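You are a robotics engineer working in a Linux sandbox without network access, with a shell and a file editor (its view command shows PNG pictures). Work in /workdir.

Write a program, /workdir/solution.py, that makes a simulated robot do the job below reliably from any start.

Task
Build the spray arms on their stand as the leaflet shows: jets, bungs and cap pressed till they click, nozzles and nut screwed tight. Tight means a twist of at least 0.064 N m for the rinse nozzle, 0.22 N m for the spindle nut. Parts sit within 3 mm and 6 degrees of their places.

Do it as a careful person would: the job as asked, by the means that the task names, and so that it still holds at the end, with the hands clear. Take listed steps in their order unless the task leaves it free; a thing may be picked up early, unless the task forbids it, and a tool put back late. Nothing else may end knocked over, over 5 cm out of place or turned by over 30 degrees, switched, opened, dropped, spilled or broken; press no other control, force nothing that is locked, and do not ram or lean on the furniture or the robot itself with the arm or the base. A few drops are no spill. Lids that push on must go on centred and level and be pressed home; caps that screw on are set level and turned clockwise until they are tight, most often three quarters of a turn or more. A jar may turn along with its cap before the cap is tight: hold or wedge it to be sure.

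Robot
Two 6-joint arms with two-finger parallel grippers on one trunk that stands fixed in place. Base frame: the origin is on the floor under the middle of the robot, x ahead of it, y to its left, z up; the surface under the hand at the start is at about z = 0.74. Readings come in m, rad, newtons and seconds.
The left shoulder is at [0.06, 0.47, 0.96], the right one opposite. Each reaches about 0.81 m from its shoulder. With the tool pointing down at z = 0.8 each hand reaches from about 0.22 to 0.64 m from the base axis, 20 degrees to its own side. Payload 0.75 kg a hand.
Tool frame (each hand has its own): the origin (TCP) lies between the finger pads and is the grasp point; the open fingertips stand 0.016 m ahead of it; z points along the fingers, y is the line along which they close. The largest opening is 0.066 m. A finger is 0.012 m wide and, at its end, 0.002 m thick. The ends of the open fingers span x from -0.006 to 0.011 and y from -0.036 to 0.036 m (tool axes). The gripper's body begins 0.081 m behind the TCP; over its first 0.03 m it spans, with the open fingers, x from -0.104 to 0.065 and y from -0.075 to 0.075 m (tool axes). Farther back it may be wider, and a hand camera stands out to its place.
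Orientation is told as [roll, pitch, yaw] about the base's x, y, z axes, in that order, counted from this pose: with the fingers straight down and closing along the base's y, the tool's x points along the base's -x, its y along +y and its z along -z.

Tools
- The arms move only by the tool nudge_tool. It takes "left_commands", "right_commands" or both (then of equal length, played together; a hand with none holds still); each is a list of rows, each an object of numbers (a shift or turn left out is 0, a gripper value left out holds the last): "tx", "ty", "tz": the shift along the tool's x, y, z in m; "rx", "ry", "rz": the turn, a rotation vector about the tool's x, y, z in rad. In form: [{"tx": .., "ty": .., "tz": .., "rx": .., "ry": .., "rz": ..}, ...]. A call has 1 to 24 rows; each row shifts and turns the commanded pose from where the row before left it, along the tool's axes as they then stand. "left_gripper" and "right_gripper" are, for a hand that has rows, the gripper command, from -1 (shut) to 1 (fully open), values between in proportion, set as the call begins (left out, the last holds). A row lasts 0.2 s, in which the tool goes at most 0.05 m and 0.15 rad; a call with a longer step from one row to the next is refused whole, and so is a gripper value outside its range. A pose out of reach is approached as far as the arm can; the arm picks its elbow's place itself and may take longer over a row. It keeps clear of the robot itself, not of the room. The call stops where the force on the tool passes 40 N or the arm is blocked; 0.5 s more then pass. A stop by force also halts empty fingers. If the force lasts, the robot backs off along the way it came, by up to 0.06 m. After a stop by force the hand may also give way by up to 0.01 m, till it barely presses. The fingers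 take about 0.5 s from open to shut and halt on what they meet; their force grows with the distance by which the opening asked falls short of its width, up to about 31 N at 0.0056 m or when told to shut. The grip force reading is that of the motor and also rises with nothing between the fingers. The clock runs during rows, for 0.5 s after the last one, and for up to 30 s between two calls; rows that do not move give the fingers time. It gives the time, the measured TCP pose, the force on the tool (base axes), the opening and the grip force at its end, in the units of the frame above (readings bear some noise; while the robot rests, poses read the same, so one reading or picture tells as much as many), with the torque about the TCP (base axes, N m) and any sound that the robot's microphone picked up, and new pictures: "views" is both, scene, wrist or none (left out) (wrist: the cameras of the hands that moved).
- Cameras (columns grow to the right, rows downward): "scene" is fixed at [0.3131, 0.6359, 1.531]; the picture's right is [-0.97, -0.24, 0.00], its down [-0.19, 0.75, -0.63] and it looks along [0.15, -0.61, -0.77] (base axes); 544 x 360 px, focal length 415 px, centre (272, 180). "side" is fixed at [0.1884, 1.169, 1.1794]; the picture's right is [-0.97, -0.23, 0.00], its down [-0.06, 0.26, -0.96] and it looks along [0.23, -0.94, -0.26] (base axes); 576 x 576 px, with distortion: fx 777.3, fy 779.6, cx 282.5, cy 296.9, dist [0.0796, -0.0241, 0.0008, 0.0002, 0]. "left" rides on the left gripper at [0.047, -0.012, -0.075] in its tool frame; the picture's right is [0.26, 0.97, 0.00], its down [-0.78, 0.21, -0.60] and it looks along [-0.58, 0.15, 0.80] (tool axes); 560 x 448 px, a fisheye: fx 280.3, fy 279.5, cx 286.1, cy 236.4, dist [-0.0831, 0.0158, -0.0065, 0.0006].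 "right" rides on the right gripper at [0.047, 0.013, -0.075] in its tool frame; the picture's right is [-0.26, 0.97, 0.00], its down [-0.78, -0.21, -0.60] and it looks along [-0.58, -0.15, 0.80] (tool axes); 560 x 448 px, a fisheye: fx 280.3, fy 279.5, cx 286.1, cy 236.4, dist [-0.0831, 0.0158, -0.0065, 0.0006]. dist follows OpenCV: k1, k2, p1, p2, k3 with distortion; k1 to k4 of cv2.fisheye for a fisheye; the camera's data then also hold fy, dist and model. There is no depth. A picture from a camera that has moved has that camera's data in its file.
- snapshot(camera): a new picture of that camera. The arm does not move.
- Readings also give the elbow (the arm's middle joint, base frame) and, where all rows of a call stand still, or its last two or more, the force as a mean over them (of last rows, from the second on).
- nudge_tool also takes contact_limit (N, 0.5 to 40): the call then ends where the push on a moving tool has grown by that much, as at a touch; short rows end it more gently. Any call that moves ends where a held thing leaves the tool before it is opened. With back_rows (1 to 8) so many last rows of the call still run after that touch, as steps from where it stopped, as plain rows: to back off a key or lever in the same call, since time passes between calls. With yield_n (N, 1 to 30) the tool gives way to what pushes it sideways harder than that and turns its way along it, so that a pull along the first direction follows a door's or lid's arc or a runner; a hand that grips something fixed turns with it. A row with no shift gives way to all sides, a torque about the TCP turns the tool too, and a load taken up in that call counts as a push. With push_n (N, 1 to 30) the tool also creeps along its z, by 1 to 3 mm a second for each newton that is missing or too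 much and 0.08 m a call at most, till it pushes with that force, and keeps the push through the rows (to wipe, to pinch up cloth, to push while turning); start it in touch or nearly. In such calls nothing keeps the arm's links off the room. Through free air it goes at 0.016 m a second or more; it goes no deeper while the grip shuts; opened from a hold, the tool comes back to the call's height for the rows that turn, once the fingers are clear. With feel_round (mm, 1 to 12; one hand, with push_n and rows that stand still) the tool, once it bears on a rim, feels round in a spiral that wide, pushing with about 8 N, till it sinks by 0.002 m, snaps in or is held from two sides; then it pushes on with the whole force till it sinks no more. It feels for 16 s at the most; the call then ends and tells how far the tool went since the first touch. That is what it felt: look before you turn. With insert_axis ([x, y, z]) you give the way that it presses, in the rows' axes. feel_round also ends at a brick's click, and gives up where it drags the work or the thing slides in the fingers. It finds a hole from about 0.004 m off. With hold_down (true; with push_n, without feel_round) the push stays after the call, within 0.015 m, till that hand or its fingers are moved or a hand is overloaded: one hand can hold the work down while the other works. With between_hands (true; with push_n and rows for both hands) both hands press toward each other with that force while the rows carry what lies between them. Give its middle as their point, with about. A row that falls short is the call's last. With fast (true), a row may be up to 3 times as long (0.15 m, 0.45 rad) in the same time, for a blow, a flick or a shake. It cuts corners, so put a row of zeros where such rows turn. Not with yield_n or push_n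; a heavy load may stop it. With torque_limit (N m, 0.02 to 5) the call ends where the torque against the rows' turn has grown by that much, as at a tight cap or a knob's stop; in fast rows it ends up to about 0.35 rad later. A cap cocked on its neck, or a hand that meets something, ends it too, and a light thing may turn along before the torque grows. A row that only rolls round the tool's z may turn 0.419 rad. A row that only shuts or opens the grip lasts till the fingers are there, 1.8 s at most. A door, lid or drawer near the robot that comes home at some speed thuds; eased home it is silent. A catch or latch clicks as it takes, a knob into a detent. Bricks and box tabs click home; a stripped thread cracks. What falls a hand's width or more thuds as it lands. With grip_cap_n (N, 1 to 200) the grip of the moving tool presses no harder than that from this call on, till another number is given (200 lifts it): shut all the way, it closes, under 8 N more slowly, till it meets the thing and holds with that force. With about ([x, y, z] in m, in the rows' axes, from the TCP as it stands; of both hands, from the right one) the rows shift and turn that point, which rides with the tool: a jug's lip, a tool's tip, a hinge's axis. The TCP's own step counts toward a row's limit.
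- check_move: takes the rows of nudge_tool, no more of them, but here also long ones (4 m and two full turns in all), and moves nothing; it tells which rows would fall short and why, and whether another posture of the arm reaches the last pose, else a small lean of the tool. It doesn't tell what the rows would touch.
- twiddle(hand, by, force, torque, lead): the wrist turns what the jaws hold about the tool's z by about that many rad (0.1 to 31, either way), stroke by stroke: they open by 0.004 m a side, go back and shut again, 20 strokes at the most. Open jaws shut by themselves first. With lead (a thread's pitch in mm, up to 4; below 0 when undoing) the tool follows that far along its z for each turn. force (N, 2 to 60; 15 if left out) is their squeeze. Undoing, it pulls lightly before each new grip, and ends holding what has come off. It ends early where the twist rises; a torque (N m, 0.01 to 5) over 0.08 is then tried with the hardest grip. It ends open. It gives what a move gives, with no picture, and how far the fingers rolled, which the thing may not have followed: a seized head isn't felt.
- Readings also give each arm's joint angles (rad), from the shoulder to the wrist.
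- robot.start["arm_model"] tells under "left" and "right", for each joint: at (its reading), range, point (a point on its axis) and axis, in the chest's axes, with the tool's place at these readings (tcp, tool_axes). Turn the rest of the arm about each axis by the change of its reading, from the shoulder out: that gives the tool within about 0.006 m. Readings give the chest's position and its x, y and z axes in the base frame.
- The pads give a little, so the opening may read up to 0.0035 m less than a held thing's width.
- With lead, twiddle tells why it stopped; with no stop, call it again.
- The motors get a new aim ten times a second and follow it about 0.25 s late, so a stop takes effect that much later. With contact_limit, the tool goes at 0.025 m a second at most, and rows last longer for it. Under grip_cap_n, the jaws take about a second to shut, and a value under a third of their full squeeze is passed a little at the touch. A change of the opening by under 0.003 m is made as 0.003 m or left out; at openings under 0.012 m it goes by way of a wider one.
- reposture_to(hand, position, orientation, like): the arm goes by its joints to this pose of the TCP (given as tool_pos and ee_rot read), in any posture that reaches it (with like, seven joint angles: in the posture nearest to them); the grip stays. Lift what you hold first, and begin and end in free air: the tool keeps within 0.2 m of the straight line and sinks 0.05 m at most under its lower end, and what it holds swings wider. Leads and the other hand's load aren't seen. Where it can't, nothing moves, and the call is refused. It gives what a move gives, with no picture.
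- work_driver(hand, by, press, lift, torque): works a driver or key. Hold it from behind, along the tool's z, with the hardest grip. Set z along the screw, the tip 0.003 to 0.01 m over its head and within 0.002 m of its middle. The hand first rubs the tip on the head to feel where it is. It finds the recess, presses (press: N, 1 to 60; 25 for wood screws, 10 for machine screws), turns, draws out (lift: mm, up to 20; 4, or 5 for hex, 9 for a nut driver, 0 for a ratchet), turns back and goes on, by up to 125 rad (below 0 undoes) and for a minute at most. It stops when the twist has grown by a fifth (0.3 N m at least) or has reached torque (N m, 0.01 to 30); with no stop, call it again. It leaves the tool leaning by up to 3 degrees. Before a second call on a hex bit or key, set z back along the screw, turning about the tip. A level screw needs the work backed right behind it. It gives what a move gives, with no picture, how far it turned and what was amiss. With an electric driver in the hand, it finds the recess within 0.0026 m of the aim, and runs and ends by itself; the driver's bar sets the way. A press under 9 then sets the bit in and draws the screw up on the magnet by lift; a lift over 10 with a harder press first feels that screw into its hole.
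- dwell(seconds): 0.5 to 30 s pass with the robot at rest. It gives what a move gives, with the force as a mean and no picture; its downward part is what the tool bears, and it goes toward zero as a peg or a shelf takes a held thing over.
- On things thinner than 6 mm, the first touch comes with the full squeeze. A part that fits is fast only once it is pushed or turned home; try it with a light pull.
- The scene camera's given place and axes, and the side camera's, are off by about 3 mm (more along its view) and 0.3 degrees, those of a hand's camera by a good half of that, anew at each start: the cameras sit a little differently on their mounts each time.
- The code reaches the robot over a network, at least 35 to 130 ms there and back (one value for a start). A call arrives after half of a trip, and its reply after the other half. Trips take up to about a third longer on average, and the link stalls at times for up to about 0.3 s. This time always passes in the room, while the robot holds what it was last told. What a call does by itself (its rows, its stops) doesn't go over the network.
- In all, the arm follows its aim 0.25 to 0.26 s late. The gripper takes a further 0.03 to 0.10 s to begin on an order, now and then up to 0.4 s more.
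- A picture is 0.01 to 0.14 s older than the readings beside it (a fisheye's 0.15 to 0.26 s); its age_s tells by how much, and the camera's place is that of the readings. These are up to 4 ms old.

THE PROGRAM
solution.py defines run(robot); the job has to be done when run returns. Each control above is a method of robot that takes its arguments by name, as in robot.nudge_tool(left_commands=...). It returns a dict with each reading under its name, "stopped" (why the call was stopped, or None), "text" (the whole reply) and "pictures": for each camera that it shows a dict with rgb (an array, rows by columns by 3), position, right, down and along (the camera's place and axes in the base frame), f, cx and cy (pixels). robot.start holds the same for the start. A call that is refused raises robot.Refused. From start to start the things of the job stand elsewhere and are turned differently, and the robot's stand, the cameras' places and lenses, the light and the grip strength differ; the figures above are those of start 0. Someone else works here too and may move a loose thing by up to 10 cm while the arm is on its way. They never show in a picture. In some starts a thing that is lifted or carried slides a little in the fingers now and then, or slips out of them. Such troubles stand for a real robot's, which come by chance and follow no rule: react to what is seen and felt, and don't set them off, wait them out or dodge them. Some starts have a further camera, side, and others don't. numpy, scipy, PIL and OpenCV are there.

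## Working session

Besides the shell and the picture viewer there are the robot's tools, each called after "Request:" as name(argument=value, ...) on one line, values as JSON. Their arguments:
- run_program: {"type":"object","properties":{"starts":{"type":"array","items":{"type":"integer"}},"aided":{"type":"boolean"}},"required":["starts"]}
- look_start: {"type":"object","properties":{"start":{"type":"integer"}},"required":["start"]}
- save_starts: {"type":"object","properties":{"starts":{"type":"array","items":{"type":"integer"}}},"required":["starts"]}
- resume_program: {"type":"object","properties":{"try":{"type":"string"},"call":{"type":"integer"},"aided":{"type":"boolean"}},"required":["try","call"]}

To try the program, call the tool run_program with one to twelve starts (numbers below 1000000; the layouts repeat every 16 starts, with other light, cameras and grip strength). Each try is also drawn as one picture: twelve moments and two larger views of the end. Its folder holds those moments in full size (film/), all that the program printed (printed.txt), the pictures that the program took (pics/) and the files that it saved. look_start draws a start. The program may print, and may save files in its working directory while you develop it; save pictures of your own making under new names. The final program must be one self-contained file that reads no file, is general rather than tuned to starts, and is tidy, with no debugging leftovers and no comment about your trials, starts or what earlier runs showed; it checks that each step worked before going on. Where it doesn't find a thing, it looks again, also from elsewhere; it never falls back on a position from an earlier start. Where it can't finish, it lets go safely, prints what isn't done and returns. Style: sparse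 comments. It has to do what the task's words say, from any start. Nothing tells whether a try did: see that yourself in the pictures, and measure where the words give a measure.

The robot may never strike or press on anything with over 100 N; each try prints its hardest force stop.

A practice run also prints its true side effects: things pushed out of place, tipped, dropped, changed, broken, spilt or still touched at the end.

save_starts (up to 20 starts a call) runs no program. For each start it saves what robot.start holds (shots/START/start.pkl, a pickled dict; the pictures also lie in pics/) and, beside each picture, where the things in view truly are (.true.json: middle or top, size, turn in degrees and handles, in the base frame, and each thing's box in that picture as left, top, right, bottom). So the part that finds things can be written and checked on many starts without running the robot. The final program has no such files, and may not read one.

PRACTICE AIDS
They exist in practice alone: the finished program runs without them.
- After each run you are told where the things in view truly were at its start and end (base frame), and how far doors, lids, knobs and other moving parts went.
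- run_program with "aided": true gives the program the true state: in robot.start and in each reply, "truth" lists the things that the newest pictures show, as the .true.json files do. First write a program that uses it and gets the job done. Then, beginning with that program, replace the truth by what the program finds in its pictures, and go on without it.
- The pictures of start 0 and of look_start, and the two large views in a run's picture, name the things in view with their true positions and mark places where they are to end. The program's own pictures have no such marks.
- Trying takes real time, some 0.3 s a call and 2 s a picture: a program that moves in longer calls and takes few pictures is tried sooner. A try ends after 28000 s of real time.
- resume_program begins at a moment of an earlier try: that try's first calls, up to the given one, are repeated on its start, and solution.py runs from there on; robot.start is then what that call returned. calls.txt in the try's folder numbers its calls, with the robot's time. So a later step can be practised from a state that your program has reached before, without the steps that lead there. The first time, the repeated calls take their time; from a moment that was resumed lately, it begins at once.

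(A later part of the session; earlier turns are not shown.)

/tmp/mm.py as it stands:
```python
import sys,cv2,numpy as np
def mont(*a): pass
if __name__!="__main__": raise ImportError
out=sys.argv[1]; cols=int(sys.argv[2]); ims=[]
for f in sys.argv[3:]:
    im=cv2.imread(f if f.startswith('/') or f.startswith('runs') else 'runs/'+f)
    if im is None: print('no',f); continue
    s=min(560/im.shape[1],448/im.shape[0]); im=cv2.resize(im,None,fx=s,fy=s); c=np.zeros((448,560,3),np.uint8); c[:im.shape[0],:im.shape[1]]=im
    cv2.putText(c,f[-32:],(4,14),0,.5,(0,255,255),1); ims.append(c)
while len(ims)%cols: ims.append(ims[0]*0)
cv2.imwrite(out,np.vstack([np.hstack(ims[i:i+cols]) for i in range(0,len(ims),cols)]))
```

Request:
run_program(starts=[100,101,102,103,104,105,106,107,108,109,110,111], aided=false)

```text
start 100: the program ran to its end; ended at 1614 s after 752 calls; force stops 0; side effects: none; picture: runs/037_start100/film.png
truly, at the start (base frame, m): spindle stand middle [0.48, -0.089, 0.801], turned 34.0 degrees; wide wash arm middle [0.442, 0.245, 0.753], turned 0.0 degrees; narrow rinse arm middle [0.44, -0.437, 0.751], turned 0.0 degrees; bearing ring middle [0.44, -0.318, 0.755], turned 90.0 degrees; bearing ring middle [0.44, -0.372, 0.755], turned 90.0 degrees; spacer sleeve middle [0.5, -0.318, 0.754], turned 90.0 degrees; wash jet middle [0.44, 0.194, 0.751], turned 95.0 degrees; wash jet middle [0.367, 0.133, 0.756], turned 90.0 degrees; wash jet middle [0.336, 0.2, 0.751], turned 53.0 degrees; wash jet middle [0.417, 0.133, 0.756], turned 90.0 degrees; wash jet middle [0.491, 0.19, 0.751], turned 137.0 degrees; wash jet middle [0.467, 0.133, 0.756], turned 90.0 degrees; end bung middle [0.416, 0.282, 0.754], turned -81.0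 degrees; end bung middle [0.522, 0.133, 0.756], turned 90.0 degrees; rinse nozzle middle [0.395, -0.336, 0.754], turned 169.0 degrees; rinse nozzle middle [0.368, -0.264, 0.75], turned 175.0 degrees
truly, at the end (base frame, m): spindle stand middle [0.394, -0.05, 0.801], turned 7.0 degrees; wide wash arm middle [0.394, -0.051, 0.781], turned -173.0 degrees; narrow rinse arm middle [0.394, -0.05, 0.817], turned 96.0 degrees; bearing ring middle [0.394, -0.051, 0.768], turned 127.0 degrees; bearing ring middle [0.44, -0.372, 0.755], turned 90.0 degrees; spacer sleeve middle [0.394, -0.05, 0.8], turned -154.0 degrees; wash jet middle [0.465, -0.042, 0.793], turned 96.0 degrees; wash jet middle [0.322, -0.059, 0.793], turned 8.0 degrees; wash jet middle [0.497, -0.039, 0.793], turned 107.0 degrees; wash jet middle [0.291, -0.063, 0.793], turned 137.0 degrees; wash jet middle [0.434, -0.046, 0.793], turned -24.0 degrees; wash jet middle [0.354, -0.055, 0.793], turned 126.0 degrees; end bung middle [0.259, -0.067, 0.792], turned -63.0 degrees; end bung middle [0.529, -0.035, 0.792], turned 117.0 degrees; rinse nozzle middle [0.407, -0.168, 0.826], turned 165.0 degrees; rinse nozzle middle [0.388, 0.007, 0.827], turned -148.0 degrees
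the fingers missed the nozzle
the fingers missed the nozzle
the fingers missed the nozzle
the fingers missed the nozzle
the fingers missed the nozzle
the fingers missed the nozzle
the fingers missed the nozzle
the fingers missed the nozzle
the fingers missed the nozzle
the fingers missed the nozzle
the fingers missed the nozzle
the fingers missed the nozzle
the fingers missed the nozzle
the fingers missed the nozzle
the fingers missed the nozzle
the fingers missed the nozzle
the fingers missed the nozzle
the fingers missed the nozzle
the fingers missed the nozzle
the fingers missed the nozzle
the fingers missed the nozzle
the fingers missed the nozzle
the fingers missed the nozzle
the fingers missed the nozzle
the fingers missed the nozzle
the fingers missed the nozzle
the fingers missed the nozzle
the fingers missed the nozzle
the fingers missed the nozzle
the fingers missed the nozzle
the fingers missed the nozzle
the fingers missed the nozzle
the fingers missed the nozzle
the fingers missed the nozzle
the fingers missed the nozzle
the fingers missed the nozzle
the fingers missed the nozzle
the fingers missed the nozzle
Not done: nozzle, ring, nut, cap

start 101: the program ran to its end; ended at 1437 s after 623 calls; force stops 0; side effects: none; picture: runs/037_start101/film.png
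truly, at the start (base frame, m): spindle stand middle [0.485, 0.006, 0.801], turned 175.0 degrees; wide wash arm middle [0.431, 0.313, 0.753], turned 4.0 degrees; narrow rinse arm middle [0.44, -0.337, 0.751], turned 0.0 degrees; bearing ring middle [0.44, -0.218, 0.755], turned 90.0 degrees; bearing ring middle [0.44, -0.272, 0.755], turned 90.0 degrees; spacer sleeve middle [0.321, -0.194, 0.754], turned -111.0 degrees; wash jet middle [0.362, 0.266, 0.751], turned -24.0 degrees; wash jet middle [0.365, 0.195, 0.756], turned 94.0 degrees; wash jet middle [0.421, 0.396, 0.747], turned 11.0 degrees; wash jet middle [0.415, 0.199, 0.756], turned 94.0 degrees; wash jet middle [0.429, 0.248, 0.751], turned 46.0 degrees; wash jet middle [0.465, 0.203, 0.756], turned 94.0 degrees; end bung middle [0.516, 0.252, 0.756], turned 94.0 degrees; end bung middle [0.52, 0.207, 0.756], turned 94.0 degrees; rinse nozzle middle [0.476, -0.159, 0.749], turned 0.0 degrees; rinse nozzle middle [0.369, -0.155, 0.749], turned -1.0 degrees
truly, at the end (base frame, m): spindle stand middle [0.405, 0.009, 0.801], turned 177.0 degrees; wide wash arm middle [0.406, 0.009, 0.781], turned -3.0 degrees; narrow rinse arm middle [0.405, 0.009, 0.817], turned 87.0 degrees; bearing ring middle [0.405, 0.008, 0.768], turned 118.0 degrees; bearing ring middle [0.405, 0.008, 0.828], turned 106.0 degrees; spacer sleeve middle [0.405, 0.008, 0.8], turned 155.0 degrees; wash jet middle [0.51, 0.003, 0.793], turned 74.0 degrees; wash jet middle [0.366, 0.011, 0.793], turned 151.0 degrees; wash jet middle [0.478, 0.005, 0.793], turned -91.0 degrees; wash jet middle [0.302, 0.015, 0.793], turned 2.0 degrees; wash jet middle [0.446, 0.007, 0.793], turned 108.0 degrees; wash jet middle [0.334, 0.013, 0.793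], turned -9.0 degrees; end bung middle [0.27, 0.017, 0.792], turned 141.0 degrees; end bung middle [0.542, 0.001, 0.792], turned 122.0 degrees; rinse nozzle middle [0.412, 0.127, 0.827], turned -150.0 degrees; rinse nozzle middle [0.409, 0.067, 0.827], turned 55.0 degrees
The spray arms are built.

start 102: the program ran to its end; ended at 1757 s after 759 calls; force stops 0; side effects: none; picture: runs/037_start102/film.png
truly, at the start (base frame, m): spindle stand middle [0.503, -0.014, 0.801], turned -62.0 degrees; wide wash arm middle [0.49, 0.332, 0.753], turned 0.0 degrees; narrow rinse arm middle [0.49, -0.337, 0.751], turned 0.0 degrees; bearing ring middle [0.49, -0.218, 0.755], turned 90.0 degrees; bearing ring middle [0.49, -0.272, 0.755], turned 90.0 degrees; spacer sleeve middle [0.55, -0.218, 0.754], turned 90.0 degrees; wash jet middle [0.483, 0.4, 0.747], turned 83.0 degrees; wash jet middle [0.415, 0.22, 0.756], turned 90.0 degrees; wash jet middle [0.377, 0.246, 0.751], turned -37.0 degrees; wash jet middle [0.465, 0.22, 0.756], turned 90.0 degrees; wash jet middle [0.461, 0.405, 0.747], turned -148.0 degrees; wash jet middle [0.515, 0.22, 0.756], turned 90.0 degrees; end bung middle [0.511, 0.413, 0.751], turned -6.0 degrees; end bung middle [0.582, 0.163, 0.75], turned 172.0 degrees; rinse nozzle middle [0.39, -0.22, 0.756], turned 90.0 degrees; rinse nozzle middle [0.561, -0.395, 0.75], turned 130.0 degrees
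truly, at the end (base frame, m): spindle stand middle [0.395, 0.013, 0.801], turned -83.0 degrees; wide wash arm middle [0.395, 0.013, 0.781], turned -84.0 degrees; narrow rinse arm middle [0.396, 0.013, 0.817], turned -174.0 degrees; bearing ring middle [0.395, 0.012, 0.768], turned 127.0 degrees; bearing ring middle [0.395, 0.013, 0.828], turned 96.0 degrees; spacer sleeve middle [0.395, 0.013, 0.8], turned 165.0 degrees; wash jet middle [0.403, -0.058, 0.793], turned -59.0 degrees; wash jet middle [0.387, 0.085, 0.793], turned 126.0 degrees; wash jet middle [0.399, -0.026, 0.793], turned -135.0 degrees; wash jet middle [0.384, 0.117, 0.793], turned 156.0 degrees; wash jet middle [0.406, -0.09, 0.793], turned -160.0 degrees; wash jet middle [0.391, 0.053, 0.793], turned 25.0 degrees; end bung middle [0.41, -0.122, 0.792], turned 157.0 degrees; end bung middle [0.38, 0.149, 0.792], turned 109.0 degrees; rinse nozzle middle [0.338, 0.007, 0.827], turned 66.0 degrees; rinse nozzle middle [0.453, 0.02, 0.827], turned 117.0 degrees
The spray arms are built.

start 103: the program ran to its end; ended at 1425 s after 712 calls; force stops 0; side effects: none; picture: runs/037_start103/film.png
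truly, at the start (base frame, m): spindle stand middle [0.472, -0.025, 0.801], turned -85.0 degrees; wide wash arm middle [0.44, 0.282, 0.753], turned 0.0 degrees; narrow rinse arm middle [0.44, -0.387, 0.751], turned 0.0 degrees; bearing ring middle [0.44, -0.268, 0.755], turned 90.0 degrees; bearing ring middle [0.44, -0.322, 0.755], turned 90.0 degrees; spacer sleeve middle [0.5, -0.215, 0.75], turned 0.0 degrees; wash jet middle [0.365, 0.215, 0.756], turned 90.0 degrees; wash jet middle [0.365, 0.17, 0.756], turned 90.0 degrees; wash jet middle [0.48, 0.344, 0.747], turned 98.0 degrees; wash jet middle [0.415, 0.17, 0.756], turned 90.0 degrees; wash jet middle [0.465, 0.215, 0.756], turned 90.0 degrees; wash jet middle [0.465, 0.17, 0.756], turned 90.0 degrees; end bung middle [0.52, 0.215, 0.756], turned 90.0 degrees; end bung middle [0.63, 0.092, 0.75], turned 41.0 degrees; rinse nozzle middle [0.315, -0.297, 0.754], turned 128.0 degrees; rinse nozzle middle [0.406, -0.197, 0.75], turned -8.0 degrees
truly, at the end (base frame, m): spindle stand middle [0.381, -0.009, 0.801], turned -87.0 degrees; wide wash arm middle [0.381, -0.008, 0.781], turned -86.0 degrees; narrow rinse arm middle [0.38, -0.009, 0.817], turned 3.0 degrees; bearing ring middle [0.381, -0.009, 0.768], turned 145.0 degrees; bearing ring middle [0.381, -0.009, 0.828], turned 164.0 degrees; spacer sleeve middle [0.381, -0.008, 0.8], turned 55.0 degrees; wash jet middle [0.376, 0.064, 0.793], turned 21.0 degrees; wash jet middle [0.374, 0.095, 0.793], turned 44.0 degrees; wash jet middle [0.387, -0.112, 0.793], turned 176.0 degrees; wash jet middle [0.378, 0.032, 0.793], turned 94.0 degrees; wash jet middle [0.383, -0.048, 0.793], turned 63.0 degrees; wash jet middle [0.385, -0.08, 0.793], turned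 103.0 degrees; end bung middle [0.372, 0.127, 0.792], turned 8.0 degrees; end bung middle [0.389, -0.144, 0.792], turned 5.0 degrees; rinse nozzle middle [0.498, -0.003, 0.827], turned -40.0 degrees; rinse nozzle middle [0.262, -0.015, 0.827], turned -45.0 degrees
the right arm fell short: stopped in row 5 (right hand): the arm was blocked; the commanded pose is now the measured one
The spray arms are built.

start 104: the program ran to its end; ended at 1607 s after 725 calls; force stops 0; side effects: none; picture: runs/037_start104/film.png
truly, at the start (base frame, m): spindle stand middle [0.504, 0.077, 0.801], turned 6.0 degrees; wide wash arm middle [0.49, 0.382, 0.753], turned 0.0 degrees; narrow rinse arm middle [0.49, -0.287, 0.751], turned 0.0 degrees; bearing ring middle [0.491, -0.168, 0.755], turned 91.0 degrees; bearing ring middle [0.49, -0.222, 0.755], turned 90.0 degrees; spacer sleeve middle [0.492, -0.098, 0.75], turned 133.0 degrees; wash jet middle [0.434, 0.324, 0.751], turned 3.0 degrees; wash jet middle [0.415, 0.27, 0.756], turned 90.0 degrees; wash jet middle [0.534, 0.326, 0.751], turned 114.0 degrees; wash jet middle [0.465, 0.27, 0.756], turned 90.0 degrees; wash jet middle [0.532, 0.45, 0.75], turned 87.0 degrees; wash jet middle [0.515, 0.27, 0.756], turned 90.0 degrees; end bung middle [0.57, 0.315, 0.756], turned 90.0 degrees; end bung middle [0.57, 0.27, 0.756], turned 90.0 degrees; rinse nozzle middle [0.39, -0.247, 0.754], turned 106.0 degrees; rinse nozzle middle [0.38, -0.191, 0.753], turned 21.0 degrees
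truly, at the end (base frame, m): spindle stand middle [0.387, 0.035, 0.801], turned 13.0 degrees; wide wash arm middle [0.387, 0.035, 0.781], turned 12.0 degrees; narrow rinse arm middle [0.387, 0.036, 0.817], turned -78.0 degrees; bearing ring middle [0.387, 0.035, 0.828], turned 133.0 degrees; bearing ring middle [0.388, 0.035, 0.768], turned 132.0 degrees; spacer sleeve middle [0.387, 0.035, 0.8], turned 106.0 degrees; wash jet middle [0.426, 0.044, 0.793], turned 48.0 degrees; wash jet middle [0.316, 0.02, 0.793], turned -17.0 degrees; wash jet middle [0.457, 0.05, 0.793], turned 140.0 degrees; wash jet middle [0.348, 0.027, 0.793], turned -19.0 degrees; wash jet middle [0.489, 0.057, 0.793], turned 149.0 degrees; wash jet middle [0.285, 0.013, 0.793], turned 133.0 degrees; end bung middle [0.254, 0.007, 0.792], turned 85.0 degrees; end bung middle [0.52, 0.064, 0.792], turned 84.0 degrees; rinse nozzle middle [0.412, -0.08, 0.827], turned 178.0 degrees; rinse nozzle middle [0.375, 0.092, 0.827], turned 0.0 degrees
The spray arms are built.

start 105: the program ran to its end; ended at 1433 s after 649 calls; force stops 0; side effects: none; picture: runs/037_start105/film.png
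truly, at the start (base frame, m): spindle stand middle [0.493, -0.007, 0.801], turned 9.0 degrees; wide wash arm middle [0.44, 0.332, 0.753], turned 0.0 degrees; narrow rinse arm middle [0.434, -0.34, 0.751], turned -1.0 degrees; bearing ring middle [0.435, -0.221, 0.755], turned 89.0 degrees; bearing ring middle [0.435, -0.275, 0.755], turned 89.0 degrees; spacer sleeve middle [0.504, -0.165, 0.75], turned -171.0 degrees; wash jet middle [0.467, 0.394, 0.747], turned 14.0 degrees; wash jet middle [0.365, 0.22, 0.756], turned 90.0 degrees; wash jet middle [0.415, 0.265, 0.756], turned 90.0 degrees; wash jet middle [0.415, 0.22, 0.756], turned 90.0 degrees; wash jet middle [0.463, 0.292, 0.751], turned 8.0 degrees; wash jet middle [0.465, 0.22, 0.756], turned 90.0 degrees; end bung middle [0.52, 0.265, 0.756], turned 90.0 degrees; end bung middle [0.527, 0.193, 0.754], turned -164.0 degrees; rinse nozzle middle [0.401, -0.421, 0.75], turned 157.0 degrees; rinse nozzle middle [0.395, -0.161, 0.75], turned -148.0 degrees
truly, at the end (base frame, m): spindle stand middle [0.403, 0.005, 0.801], turned 1.0 degrees; wide wash arm middle [0.403, 0.004, 0.781], turned -179.0 degrees; narrow rinse arm middle [0.403, 0.005, 0.817], turned 91.0 degrees; bearing ring middle [0.403, 0.004, 0.768], turned 132.0 degrees; bearing ring middle [0.403, 0.004, 0.828], turned 130.0 degrees; spacer sleeve middle [0.403, 0.004, 0.8], turned -140.0 degrees; wash jet middle [0.507, 0.006, 0.793], turned 82.0 degrees; wash jet middle [0.331, 0.003, 0.793], turned 131.0 degrees; wash jet middle [0.299, 0.002, 0.793], turned -19.0 degrees; wash jet middle [0.363, 0.003, 0.793], turned 124.0 degrees; wash jet middle [0.443, 0.005, 0.793], turned 91.0 degrees; wash jet middle [0.475, 0.005, 0.793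], turned 50.0 degrees; end bung middle [0.267, 0.001, 0.792], turned 130.0 degrees; end bung middle [0.539, 0.006, 0.792], turned -144.0 degrees; rinse nozzle middle [0.401, 0.123, 0.827], turned -37.0 degrees; rinse nozzle middle [0.404, -0.053, 0.827], turned -97.0 degrees
The spray arms are built.

start 106: the program ran to its end; ended at 2912 s after 1469 calls; force stops 0; side effects: none; picture: runs/037_start106/film.png
truly, at the start (base frame, m): spindle stand middle [0.582, -0.013, 0.801], turned -89.0 degrees; wide wash arm middle [0.54, 0.332, 0.753], turned 0.0 degrees; narrow rinse arm middle [0.532, -0.342, 0.751], turned 0.0 degrees; bearing ring middle [0.533, -0.223, 0.755], turned 90.0 degrees; bearing ring middle [0.533, -0.277, 0.755], turned 90.0 degrees; spacer sleeve middle [0.567, -0.156, 0.75], turned 136.0 degrees; wash jet middle [0.448, 0.293, 0.751], turned -49.0 degrees; wash jet middle [0.465, 0.22, 0.756], turned 90.0 degrees; wash jet middle [0.515, 0.265, 0.756], turned 90.0 degrees; wash jet middle [0.515, 0.22, 0.756], turned 90.0 degrees; wash jet middle [0.596, 0.263, 0.751], turned -57.0 degrees; wash jet middle [0.565, 0.22, 0.756], turned 90.0 degrees; end bung middle [0.514, 0.392, 0.75], turned -110.0 degrees; end bung middle [0.653, 0.135, 0.75], turned -57.0 degrees; rinse nozzle middle [0.485, -0.247, 0.754], turned -32.0 degrees; rinse nozzle middle [0.476, -0.408, 0.749], turned 9.0 degrees
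truly, at the end (base frame, m): spindle stand middle [0.503, -0.003, 0.801], turned -100.0 degrees; wide wash arm middle [0.502, -0.002, 0.781], turned -100.0 degrees; narrow rinse arm middle [0.503, -0.003, 0.817], turned -11.0 degrees; bearing ring middle [0.503, -0.003, 0.768], turned 75.0 degrees; bearing ring middle [0.503, -0.003, 0.828], turned 29.0 degrees; spacer sleeve middle [0.503, -0.003, 0.8], turned 148.0 degrees; wash jet middle [0.484, -0.105, 0.793], turned -127.0 degrees; wash jet middle [0.521, 0.1, 0.793], turned 110.0 degrees; wash jet middle [0.515, 0.069, 0.793], turned 69.0 degrees; wash jet middle [0.49, -0.073, 0.793], turned 161.0 degrees; wash jet middle [0.495, -0.042, 0.793], turned 157.0 degrees; wash jet middle [0.51, 0.037, 0.793], turned 9.0 degrees; end bung middle [0.526, 0.132, 0.792], turned 31.0 degrees; end bung middle [0.479, -0.136, 0.792], turned -43.0 degrees; rinse nozzle middle [0.446, 0.008, 0.827], turned -53.0 degrees; rinse nozzle middle [0.56, -0.013, 0.827], turned 92.0 degrees
something is in the left hand's way
something is in the left hand's way
something is in the left hand's way
the bung would not go on
The spray arms are built.

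start 107: the program ran to its end; ended at 1556 s after 722 calls; force stops 0; side effects: none; picture: runs/037_start107/film.png
truly, at the start (base frame, m): spindle stand middle [0.502, -0.026, 0.801], turned -86.0 degrees; wide wash arm middle [0.447, 0.284, 0.753], turned 4.0 degrees; narrow rinse arm middle [0.44, -0.387, 0.751], turned 0.0 degrees; bearing ring middle [0.44, -0.268, 0.755], turned 90.0 degrees; bearing ring middle [0.44, -0.322, 0.755], turned 90.0 degrees; spacer sleeve middle [0.49, -0.274, 0.754], turned 140.0 degrees; wash jet middle [0.34, 0.218, 0.751], turned -70.0 degrees; wash jet middle [0.381, 0.167, 0.756], turned 94.0 degrees; wash jet middle [0.449, 0.211, 0.751], turned -28.0 degrees; wash jet middle [0.43, 0.171, 0.756], turned 94.0 degrees; wash jet middle [0.436, 0.366, 0.747], turned 15.0 degrees; wash jet middle [0.48, 0.174, 0.756], turned 94.0 degrees; end bung middle [0.509, 0.23, 0.754], turned 4.0 degrees; end bung middle [0.529, 0.108, 0.751], turned 172.0 degrees; rinse nozzle middle [0.5, -0.199, 0.75], turned -44.0 degrees; rinse nozzle middle [0.351, -0.25, 0.754], turned -87.0 degrees
truly, at the end (base frame, m): spindle stand middle [0.374, -0.021, 0.801], turned -99.0 degrees; wide wash arm middle [0.374, -0.02, 0.781], turned -99.0 degrees; narrow rinse arm middle [0.373, -0.021, 0.817], turned -10.0 degrees; bearing ring middle [0.373, -0.021, 0.768], turned 141.0 degrees; bearing ring middle [0.373, -0.021, 0.828], turned -179.0 degrees; spacer sleeve middle [0.373, -0.02, 0.8], turned -108.0 degrees; wash jet middle [0.367, -0.06, 0.793], turned 109.0 degrees; wash jet middle [0.39, 0.082, 0.793], turned 22.0 degrees; wash jet middle [0.357, -0.123, 0.793], turned 108.0 degrees; wash jet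 middle [0.385, 0.051, 0.793], turned 5.0 degrees; wash jet middle [0.38, 0.019, 0.793], turned -98.0 degrees; wash jet middle [0.362, -0.091, 0.793], turned 96.0 degrees; end bung middle [0.396, 0.114, 0.792], turned 55.0 degrees; end bung middle [0.352, -0.155, 0.792], turned -166.0 degrees; rinse nozzle middle [0.49, -0.04, 0.827], turned -64.0 degrees; rinse nozzle middle [0.257, -0.001, 0.827], turned -166.0 degrees
The spray arms are built.

start 108: the program ran to its end; ended at 1589 s after 742 calls; force stops 0; side effects: none; picture: runs/037_start108/film.png
truly, at the start (base frame, m): spindle stand middle [0.543, -0.031, 0.801], turned -90.0 degrees; wide wash arm middle [0.49, 0.282, 0.753], turned 0.0 degrees; narrow rinse arm middle [0.485, -0.395, 0.751], turned 2.0 degrees; bearing ring middle [0.481, -0.276, 0.755], turned 92.0 degrees; bearing ring middle [0.483, -0.33, 0.755], turned 92.0 degrees; spacer sleeve middle [0.545, -0.185, 0.75], turned -85.0 degrees; wash jet middle [0.441, 0.342, 0.747], turned 41.0 degrees; wash jet middle [0.415, 0.17, 0.756], turned 90.0 degrees; wash jet middle [0.445, 0.206, 0.751], turned -97.0 degrees; wash jet middle [0.465, 0.17, 0.756], turned 90.0 degrees; wash jet middle [0.528, 0.244, 0.751], turned -5.0 degrees; wash jet middle [0.515, 0.17, 0.756], turned 90.0 degrees; end bung middle [0.581, 0.246, 0.755], turned 159.0 degrees; end bung middle [0.572, 0.116, 0.75], turned -18.0 degrees; rinse nozzle middle [0.475, -0.196, 0.75], turned -157.0 degrees; rinse nozzle middle [0.532, -0.245, 0.754], turned -121.0 degrees
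truly, at the end (base frame, m): spindle stand middle [0.406, -0.006, 0.801], turned -99.0 degrees; wide wash arm middle [0.405, -0.006, 0.781], turned -99.0 degrees; narrow rinse arm middle [0.406, -0.006, 0.817], turned -10.0 degrees; bearing ring middle [0.405, -0.006, 0.768], turned 123.0 degrees; bearing ring middle [0.406, -0.006, 0.828], turned 143.0 degrees; spacer sleeve middle [0.406, -0.006, 0.8], turned -133.0 degrees; wash jet middle [0.389, -0.109, 0.793], turned 162.0 degrees; wash jet middle [0.422, 0.096, 0.793], turned 32.0 degrees; wash jet middle [0.394, -0.077, 0.793], turned -178.0 degrees; wash jet middle [0.417, 0.065, 0.793], turned 160.0 degrees; wash jet middle [0.412, 0.033, 0.793], turned 70.0 degrees; wash jet middle [0.399, -0.046, 0.793], turned 42.0 degrees; end bung middle [0.384, -0.14, 0.793], turned 79.0 degrees; end bung middle [0.427, 0.128, 0.792], turned -86.0 degrees; rinse nozzle middle [0.463, -0.015, 0.827], turned 174.0 degrees; rinse nozzle middle [0.349, 0.004, 0.827], turned -140.0 degrees
the jet is not in the fingers as it should be
the right arm fell short: stopped in row 5 (right hand): the arm was blocked; the commanded pose is now the measured one
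The spray arms are built.

start 109: the program ran to its end; ended at 1601 s after 697 calls; force stops 0; side effects: none; picture: runs/037_start109/film.png
truly, at the start (base frame, m): spindle stand middle [0.514, -0.059, 0.801], turned -83.0 degrees; wide wash arm middle [0.44, 0.282, 0.753], turned 0.0 degrees; narrow rinse arm middle [0.44, -0.387, 0.751], turned 0.0 degrees; bearing ring middle [0.44, -0.268, 0.755], turned 90.0 degrees; bearing ring middle [0.44, -0.322, 0.755], turned 90.0 degrees; spacer sleeve middle [0.326, -0.332, 0.754], turned -11.0 degrees; wash jet middle [0.365, 0.215, 0.756], turned 90.0 degrees; wash jet middle [0.365, 0.17, 0.756], turned 90.0 degrees; wash jet middle [0.471, 0.356, 0.747], turned 100.0 degrees; wash jet middle [0.415, 0.17, 0.756], turned 90.0 degrees; wash jet middle [0.359, 0.349, 0.75], turned 83.0 degrees; wash jet middle [0.465, 0.17, 0.756], turned 90.0 degrees; end bung middle [0.52, 0.215, 0.756], turned 90.0 degrees; end bung middle [0.519, 0.097, 0.75], turned 56.0 degrees; rinse nozzle middle [0.359, -0.473, 0.75], turned 169.0 degrees; rinse nozzle middle [0.395, -0.21, 0.75], turned -14.0 degrees
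truly, at the end (base frame, m): spindle stand middle [0.365, -0.022, 0.801], turned -104.0 degrees; wide wash arm middle [0.366, -0.023, 0.781], turned -104.0 degrees; narrow rinse arm middle [0.366, -0.022, 0.817], turned -14.0 degrees; bearing ring middle [0.366, -0.023, 0.768], turned 147.0 degrees; bearing ring middle [0.365, -0.023, 0.828], turned 166.0 degrees; spacer sleeve middle [0.365, -0.022, 0.8], turned 95.0 degrees; wash jet middle [0.383, 0.047, 0.793], turned -4.0 degrees; wash jet middle [0.391, 0.078, 0.793], turned 155.0 degrees; wash jet middle [0.375, 0.016, 0.793], turned -36.0 degrees; wash jet middle [0.356, -0.061, 0.793], turned 16.0 degrees; wash jet middle [0.34, -0.123, 0.793], turned 124.0 degrees; wash jet middle [0.348, -0.092, 0.793], turned 75.0 degrees; end bung middle [0.399, 0.109, 0.792], turned -15.0 degrees; end bung middle [0.332, -0.154, 0.792], turned 33.0 degrees; rinse nozzle middle [0.48, -0.051, 0.827], turned 45.0 degrees; rinse nozzle middle [0.422, -0.036, 0.827], turned 61.0 degrees
the fingers missed the spacer
The spray arms are built.

start 110: the program ran to its end; ended at 1402 s after 635 calls; force stops 0; side effects: none; picture: runs/037_start110/film.png
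truly, at the start (base frame, m): spindle stand middle [0.483, -0.019, 0.801], turned -10.0 degrees; wide wash arm middle [0.446, 0.288, 0.753], turned 0.0 degrees; narrow rinse arm middle [0.44, -0.387, 0.751], turned 0.0 degrees; bearing ring middle [0.44, -0.268, 0.755], turned 90.0 degrees; bearing ring middle [0.44, -0.322, 0.755], turned 90.0 degrees; spacer sleeve middle [0.5, -0.268, 0.754], turned 90.0 degrees; wash jet middle [0.371, 0.222, 0.756], turned 90.0 degrees; wash jet middle [0.37, 0.177, 0.756], turned 90.0 degrees; wash jet middle [0.403, 0.209, 0.751], turned 7.0 degrees; wash jet middle [0.42, 0.177, 0.756], turned 90.0 degrees; wash jet middle [0.336, 0.21, 0.751], turned 5.0 degrees; wash jet middle [0.47, 0.176, 0.756], turned 90.0 degrees; end bung middle [0.509, 0.236, 0.754], turned -42.0 degrees; end bung middle [0.518, 0.148, 0.754], turned 109.0 degrees; rinse nozzle middle [0.474, -0.175, 0.75], turned -53.0 degrees; rinse nozzle middle [0.33, -0.237, 0.754], turned 153.0 degrees
truly, at the end (base frame, m): spindle stand middle [0.401, -0.007, 0.801], turned -10.0 degrees; wide wash arm middle [0.4, -0.007, 0.781], turned -11.0 degrees; narrow rinse arm middle [0.4, -0.007, 0.817], turned 80.0 degrees; bearing ring middle [0.401, -0.007, 0.768], turned 130.0 degrees; bearing ring middle [0.401, -0.006, 0.828], turned 121.0 degrees; spacer sleeve middle [0.401, -0.007, 0.8], turned 48.0 degrees; wash jet middle [0.439, -0.014, 0.793], turned -22.0 degrees; wash jet middle [0.298, 0.013, 0.793], turned 9.0 degrees; wash jet middle [0.502, -0.026, 0.793], turned 40.0 degrees; wash jet middle [0.329, 0.007, 0.793], turned 0.0 degrees; wash jet middle [0.471, -0.02, 0.793], turned 48.0 degrees; wash jet middle [0.361, 0.001, 0.793],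 turned 149.0 degrees; end bung middle [0.266, 0.019, 0.792], turned 7.0 degrees; end bung middle [0.534, -0.032, 0.792], turned 159.0 degrees; rinse nozzle middle [0.421, 0.109, 0.827], turned 112.0 degrees; rinse nozzle middle [0.379, -0.123, 0.827], turned 123.0 degrees
The spray arms are built.

start 111: the program ran to its end; ended at 1459 s after 486 calls; force stops 0; side effects: none; picture: runs/037_start111/film.png
truly, at the start (base frame, m): spindle stand middle [0.611, -0.086, 0.801], turned -93.0 degrees; wide wash arm middle [0.541, 0.223, 0.753], turned 4.0 degrees; narrow rinse arm middle [0.54, -0.437, 0.751], turned 0.0 degrees; bearing ring middle [0.54, -0.318, 0.755], turned 90.0 degrees; bearing ring middle [0.54, -0.372, 0.755], turned 90.0 degrees; spacer sleeve middle [0.6, -0.318, 0.754], turned 90.0 degrees; wash jet middle [0.557, 0.187, 0.751], turned 14.0 degrees; wash jet middle [0.473, 0.107, 0.756], turned 94.0 degrees; wash jet middle [0.617, 0.179, 0.751], turned 115.0 degrees; wash jet middle [0.523, 0.11, 0.756], turned 94.0 degrees; wash jet middle [0.519, 0.304, 0.747], turned 167.0 degrees; wash jet middle [0.573, 0.113, 0.756], turned 94.0 degrees; end bung middle [0.612, 0.303, 0.751], turned -175.0 degrees; end bung middle [0.628, 0.098, 0.755], turned 59.0 degrees; rinse nozzle middle [0.422, -0.336, 0.754], turned -124.0 degrees; rinse nozzle middle [0.538, -0.251, 0.75], turned 33.0 degrees
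truly, at the end (base frame, m): spindle stand middle [0.433, -0.068, 0.801], turned -96.0 degrees; wide wash arm middle [0.433, -0.068, 0.781], turned -97.0 degrees; narrow rinse arm middle [0.605, -0.195, 0.758], turned -18.0 degrees; bearing ring middle [0.434, -0.068, 0.768], turned 77.0 degrees; bearing ring middle [0.599, -0.253, 0.755], turned 131.0 degrees; spacer sleeve middle [0.433, -0.069, 0.8], turned -159.0 degrees; wash jet middle [0.425, -0.14, 0.793], turned -89.0 degrees; wash jet middle [0.445, 0.035, 0.793], turned 53.0 degrees; wash jet middle [0.421, -0.171, 0.793], turned -21.0 degrees; wash jet middle [0.441, 0.003, 0.793], turned 134.0 degrees; wash jet middle [0.428, -0.108, 0.793], turned -28.0 degrees; wash jet middle [0.438, -0.028, 0.793], turned 56.0 degrees; end bung middle [0.417, -0.203, 0.792], turned 159.0 degrees; end bung middle [0.449, 0.067, 0.792], turned -15.0 degrees; rinse nozzle middle [0.475, -0.293, 0.754], turned -138.0 degrees; rinse nozzle middle [0.488, -0.195, 0.75], turned 88.0 degrees
the right arm fell short: stopped in row 22 (right hand): the held thing left the tool; the commanded pose is now the measured one
the fingers missed the spacer
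Not done: narrow arm, nozzle, nozzle, nozzle, nozzle, ring, nut, cap
```

View /workdir/runs/037_start111/film.png

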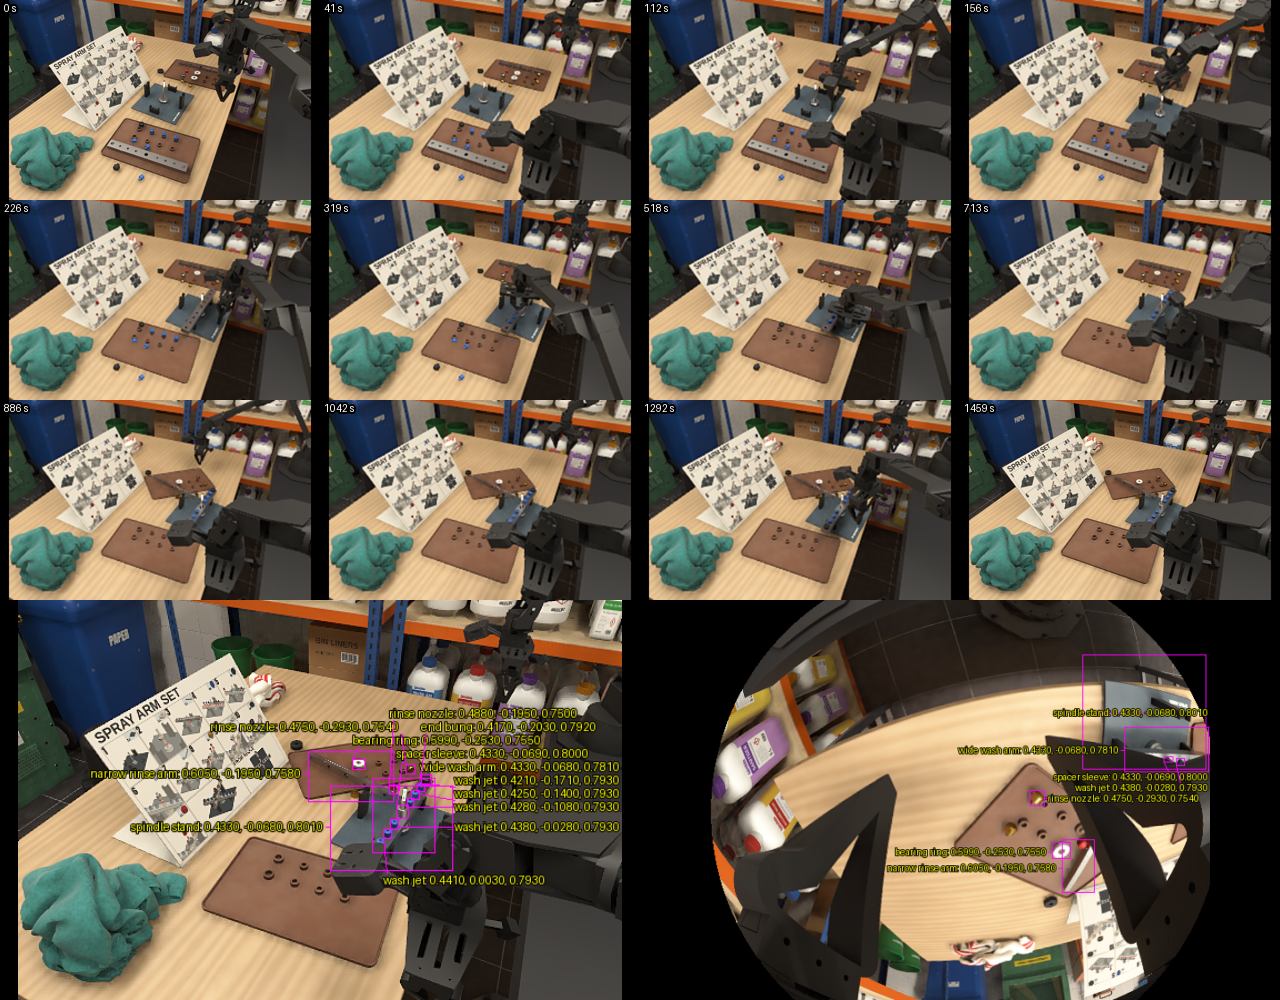

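```bash
cd /workdir; head -5 runs/037_start111/calls.txt | cut -c1-400; wc -l runs/037_start1{00,06,11}/calls.txt; cat pl.py; grep -n "left the tool\|stopped" runs/037_start111/calls.txt | cut -c1-250 | head
```

```text
1 0.9 s reposture_to
2 3.7 s nudge_tool
3 5.0 s reposture_to
4 7.0 s nudge_tool
5 12.6 s nudge_tool
  752 runs/037_start100/calls.txt
 1469 runs/037_start106/calls.txt
  486 runs/037_start111/calls.txt
 2707 total
import json,glob,sys,numpy as np
run,a,b=sys.argv[1],int(sys.argv[2]),int(sys.argv[3])
for f in sorted(glob.glob(f'runs/{run}/pics/*.json'),key=lambda f:int(f.split('/')[-1].split('_')[0])):
    k=int(f.split('/')[-1].split('_')[0])
    if a<=k<=b and 'true' not in f:
        d=json.load(open(f)); print(f.split('/')[-1][:-5],np.round(np.array(d['position'])*1e3).astype(int),end='; ')
print()
```

```bash
cd /workdir && awk '$2>700 && $2<900' runs/037_start111/calls.txt | awk '{printf "%s:%s:%s ", $1,$2,substr($4,1,3)}'; echo; cat runs/037_start111/pics/300_*.json 2>/dev/null | head -30; python3 pl.py 037_start111 305 385; ls runs/037_start111/film
```

```text
278:701.3:nud 279:707.8:nud 280:710.5:nud 281:712.9:nud 282:713.9:nud 283:715.9:nud 284:721.7:nud 285:725.1:nud 286:727.6:nud 287:729.4:nud 288:731.2:nud 289:732.4:nud 290:734.6:nud 291:735.8:nud 292:737.0:nud 293:738.0:nud 294:738.9:nud 295:740.1:nud 296:745.1:nud 297:750.6:nud 298:752.0:nud 299:754.2:nud 300:756.2:nud 301:758.0:nud 302:760.0:nud 303:761.2:nud 304:762.4:nud 305:763.6:nud 306:764.8:nud 307:766.0:nud 308:767.1:nud 309:768.1:nud 310:769.3:nud 311:771.4:nud 312:776.9:nud 313:779.3:nud 314:781.1:nud 315:783.1:nud 316:784.9:nud 317:785.9:nud 318:787.9:nud 319:792.8:nud 320:793.6:rep 321:794.4:rep 322:795.6:nud 323:801.2:nud 324:806.1:nud 325:814.3:nud 326:816.6:nud 327:818.4:nud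 328:820.2:nud 329:822.2:nud 330:828.0:nud 331:828.8:rep 332:829.6:nud 333:830.8:nud 334:833.8:nud 335:838.5:nud 336:844.6:nud 337:849.0:nud 338:851.4:nud 339:853.2:nud 340:855.0:nud 341:856.9:nud 342:857.9:nud 343:859.9:nud 344:865.5:nud 345:867.8:nud 346:869.6:nud 347:870.8:nud 348:872.6:nud 349:874.4:nud 350:876.6:nud 351:877.8:nud 352:879.7:nud 353:885.8:nud 354:886.8:nud 355:889.6:nud 356:894.3:nud 357:899.2:nud 
307_left [355 137 904]; 308_left [632 280 878]; 311_left [630 278 877]; 314_left [421  -1 876]; 322_right [319  -6 920]; 323_right [379 -64 918]; 325_right [304  58 833]; 329_right [302  55 828]; 331_right [ 452 -234  911]; 342_right [ 361 -103  908]; 343_right [ 377 -214  928]; 358_right [ 311 -254  898]; 359_right [ 367 -426  874]; 365_right [ 369 -427  869]; 366_right [ 468 -256  871]; 371_right [ 418 -206  915]; 372_right [ 443 -300  908]; 373_right [ 540 -169  863]; 382_right [ 522 -124  912]; 383_right [ 565 -220  901]; 
00_0s.png
01_41s.png
02_112s.png
03_156s.png
04_226s.png
05_319s.png
06_518s.png
07_713s.png
08_886s.png
09_1042s.png
10_1292s.png
11_1459s.png
```

```bash
cd /workdir && ls runs/037_start111/pics | grep png | awk -F_ '$1>=320 && $1<=400' | tr '\n' ' '; cat mm.py; cd runs; python3 ../mm.py ../v/a.png 3 037_start111/pics/{331,342,343,358,359,365,366,371,372}_right.png 2>&1 | tail -1 ; cd ..; python3 mm.py v/a.png 3 037_start111/pics/{331,342,343,358,359,365,366,371,372}_right.png
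```

```text
322_right.png 323_right.png 325_right.png 329_right.png 331_right.png 342_right.png 343_right.png 358_right.png 359_right.png 365_right.png 366_right.png 371_right.png 372_right.png 373_right.png 382_right.png 383_right.png 386_right.png 392_right.png 393_right.png import sys,cv2,numpy as np
out=sys.argv[1]; cols=int(sys.argv[2]); ims=[]; W,H=(560,448) if any('png' in f for f in sys.argv[3:]) else (400,400)
for f in sys.argv[3:]:
    im=cv2.imread(f if f.startswith('/') or f.startswith('runs') else 'runs/'+f)
    if im is None: print('no',f); continue
    s=min(W/im.shape[1],H/im.shape[0]); im=cv2.resize(im,None,fx=s,fy=s)[:H,:W]; c=np.zeros((H,W,3),np.uint8); c[:im.shape[0],:im.shape[1]]=im
    cv2.putText(c,f[-32:],(4,14),0,.5,(0,255,255),1); ims.append(c)
while len(ims)%cols: ims.append(ims[0]*0)
cv2.imwrite(out,np.vstack([np.hstack(ims[i:i+cols]) for i in range(0,len(ims),cols)]))
ValueError: need at least one array to concatenate
```

View /workdir/v/a.png

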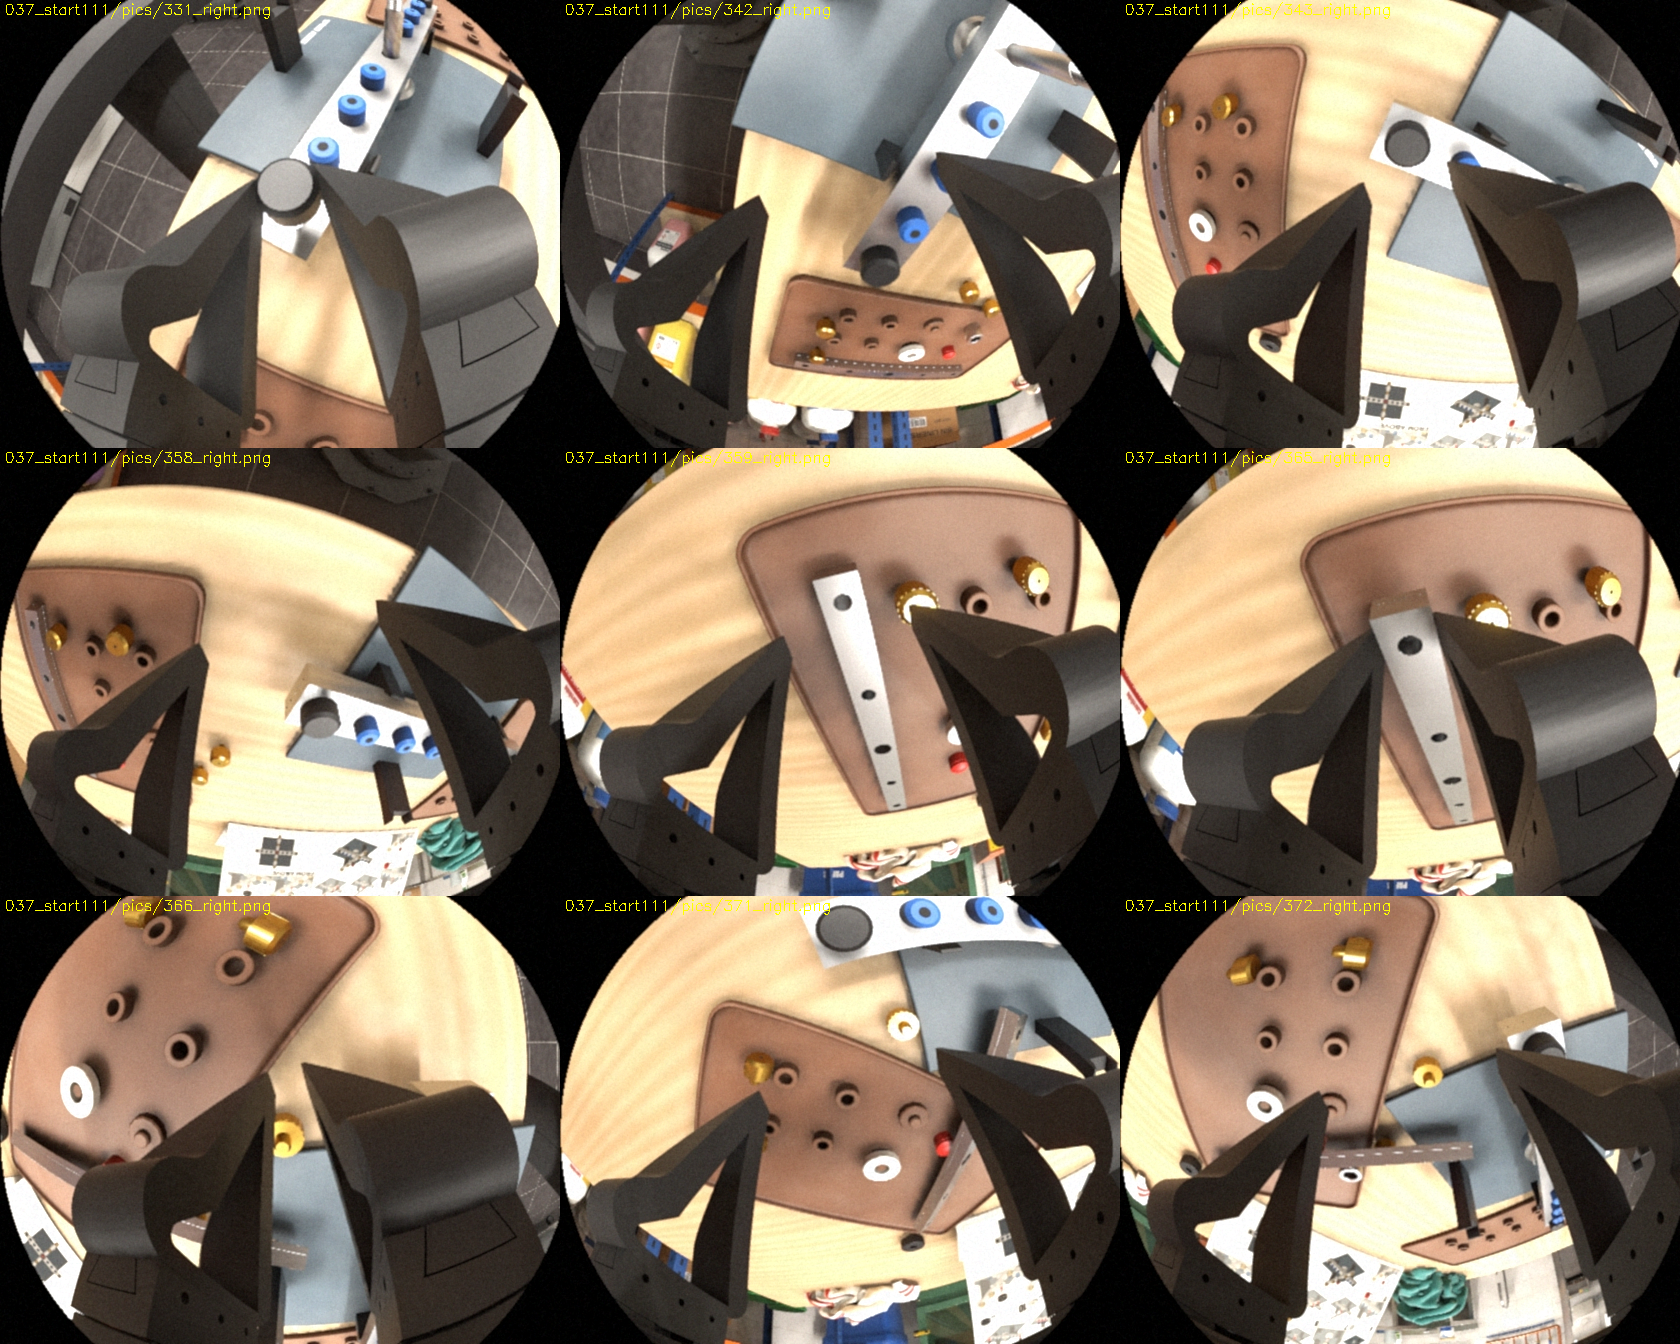

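```bash
cd /workdir && tail -130 runs/037_start100/calls.txt | head -30 | awk '{printf "%s:%s:%s ", $1,$2,substr($4,1,3)}'; echo; python3 pl.py 037_start100 470 720 | cut -c1-2600
```

```text
623:1401.2:nud 624:1402.2:nud 625:1403.0:rep 626:1404.2:nud 627:1406.0:nud 628:1408.5:nud 629:1410.5:nud 630:1412.3:nud 631:1413.2:nud 632:1414.0:rep 633:1415.2:nud 634:1417.0:nud 635:1419.5:nud 636:1421.2:nud 637:1423.0:nud 638:1424.0:nud 639:1424.8:rep 640:1426.0:nud 641:1427.8:nud 642:1430.2:nud 643:1432.2:nud 644:1433.2:nud 645:1434.0:rep 646:1435.1:nud 647:1436.9:nud 648:1439.4:nud 649:1441.4:nud 650:1442.3:nud 651:1443.2:rep 652:1444.3:nud 
470_right [ 489 -300  873]; 474_right [ 492 -298  868]; 477_right [ 341 -386  867]; 481_right [ 317 -372  917]; 482_right [ 320 -454  916]; 483_right [ 404 -415  885]; 487_right [ 403 -414  880]; 489_right [ 433 -200  874]; 494_right [ 443 -222  934]; 495_right [ 446 -101  947]; 539_right [ 522 -127  929]; 541_right [ 323 -122 1032]; 542_right [ 407 -165  971]; 544_right [286 -37 973]; 545_right [ 333 -123  987]; 546_right [ 477 -209  961]; 547_right [ 460 -235  973]; 548_right [ 462 -471  982]; 549_right [ 325 -400  989]; 550_right [ 347 -276  993]; 553_left [ 329   27 1035]; 554_left [278 -56 976]; 556_left [416  56 976]; 557_left [331 112 985]; 558_left [476 200 963]; 559_left [458 225 973]; 560_left [466 459 981]; 561_left [330 396 989]; 562_left [352 268 991]; 563_left [375 179 934]; 564_left [260  93 932]; 567_left [403  28 946]; 573_left [389  19 949]; 580_left [366  19 950]; 585_left [348  40 951]; 591_left [400  34 954]; 598_left [381  19 947]; 603_left [359  22 950]; 609_left [346  31 947]; 614_left [336  45 946]; 621_left [410   6 934]; 627_left [399  41 955]; 633_left [395  39 954]; 639_left [390  35 956]; 645_left [384  34 954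]; 652_left [373  18 947]; 657_left [365  20 947]; 664_left [357  23 946]; 670_left [351  25 948]; 677_left [345  32 945]; 684_left [340  36 946]; 691_left [336  43 946]; 699_left [334  52 946]; 705_left [332  60 946]; 712_left [394  61 957]; 718_left [394  57 959]; 
```

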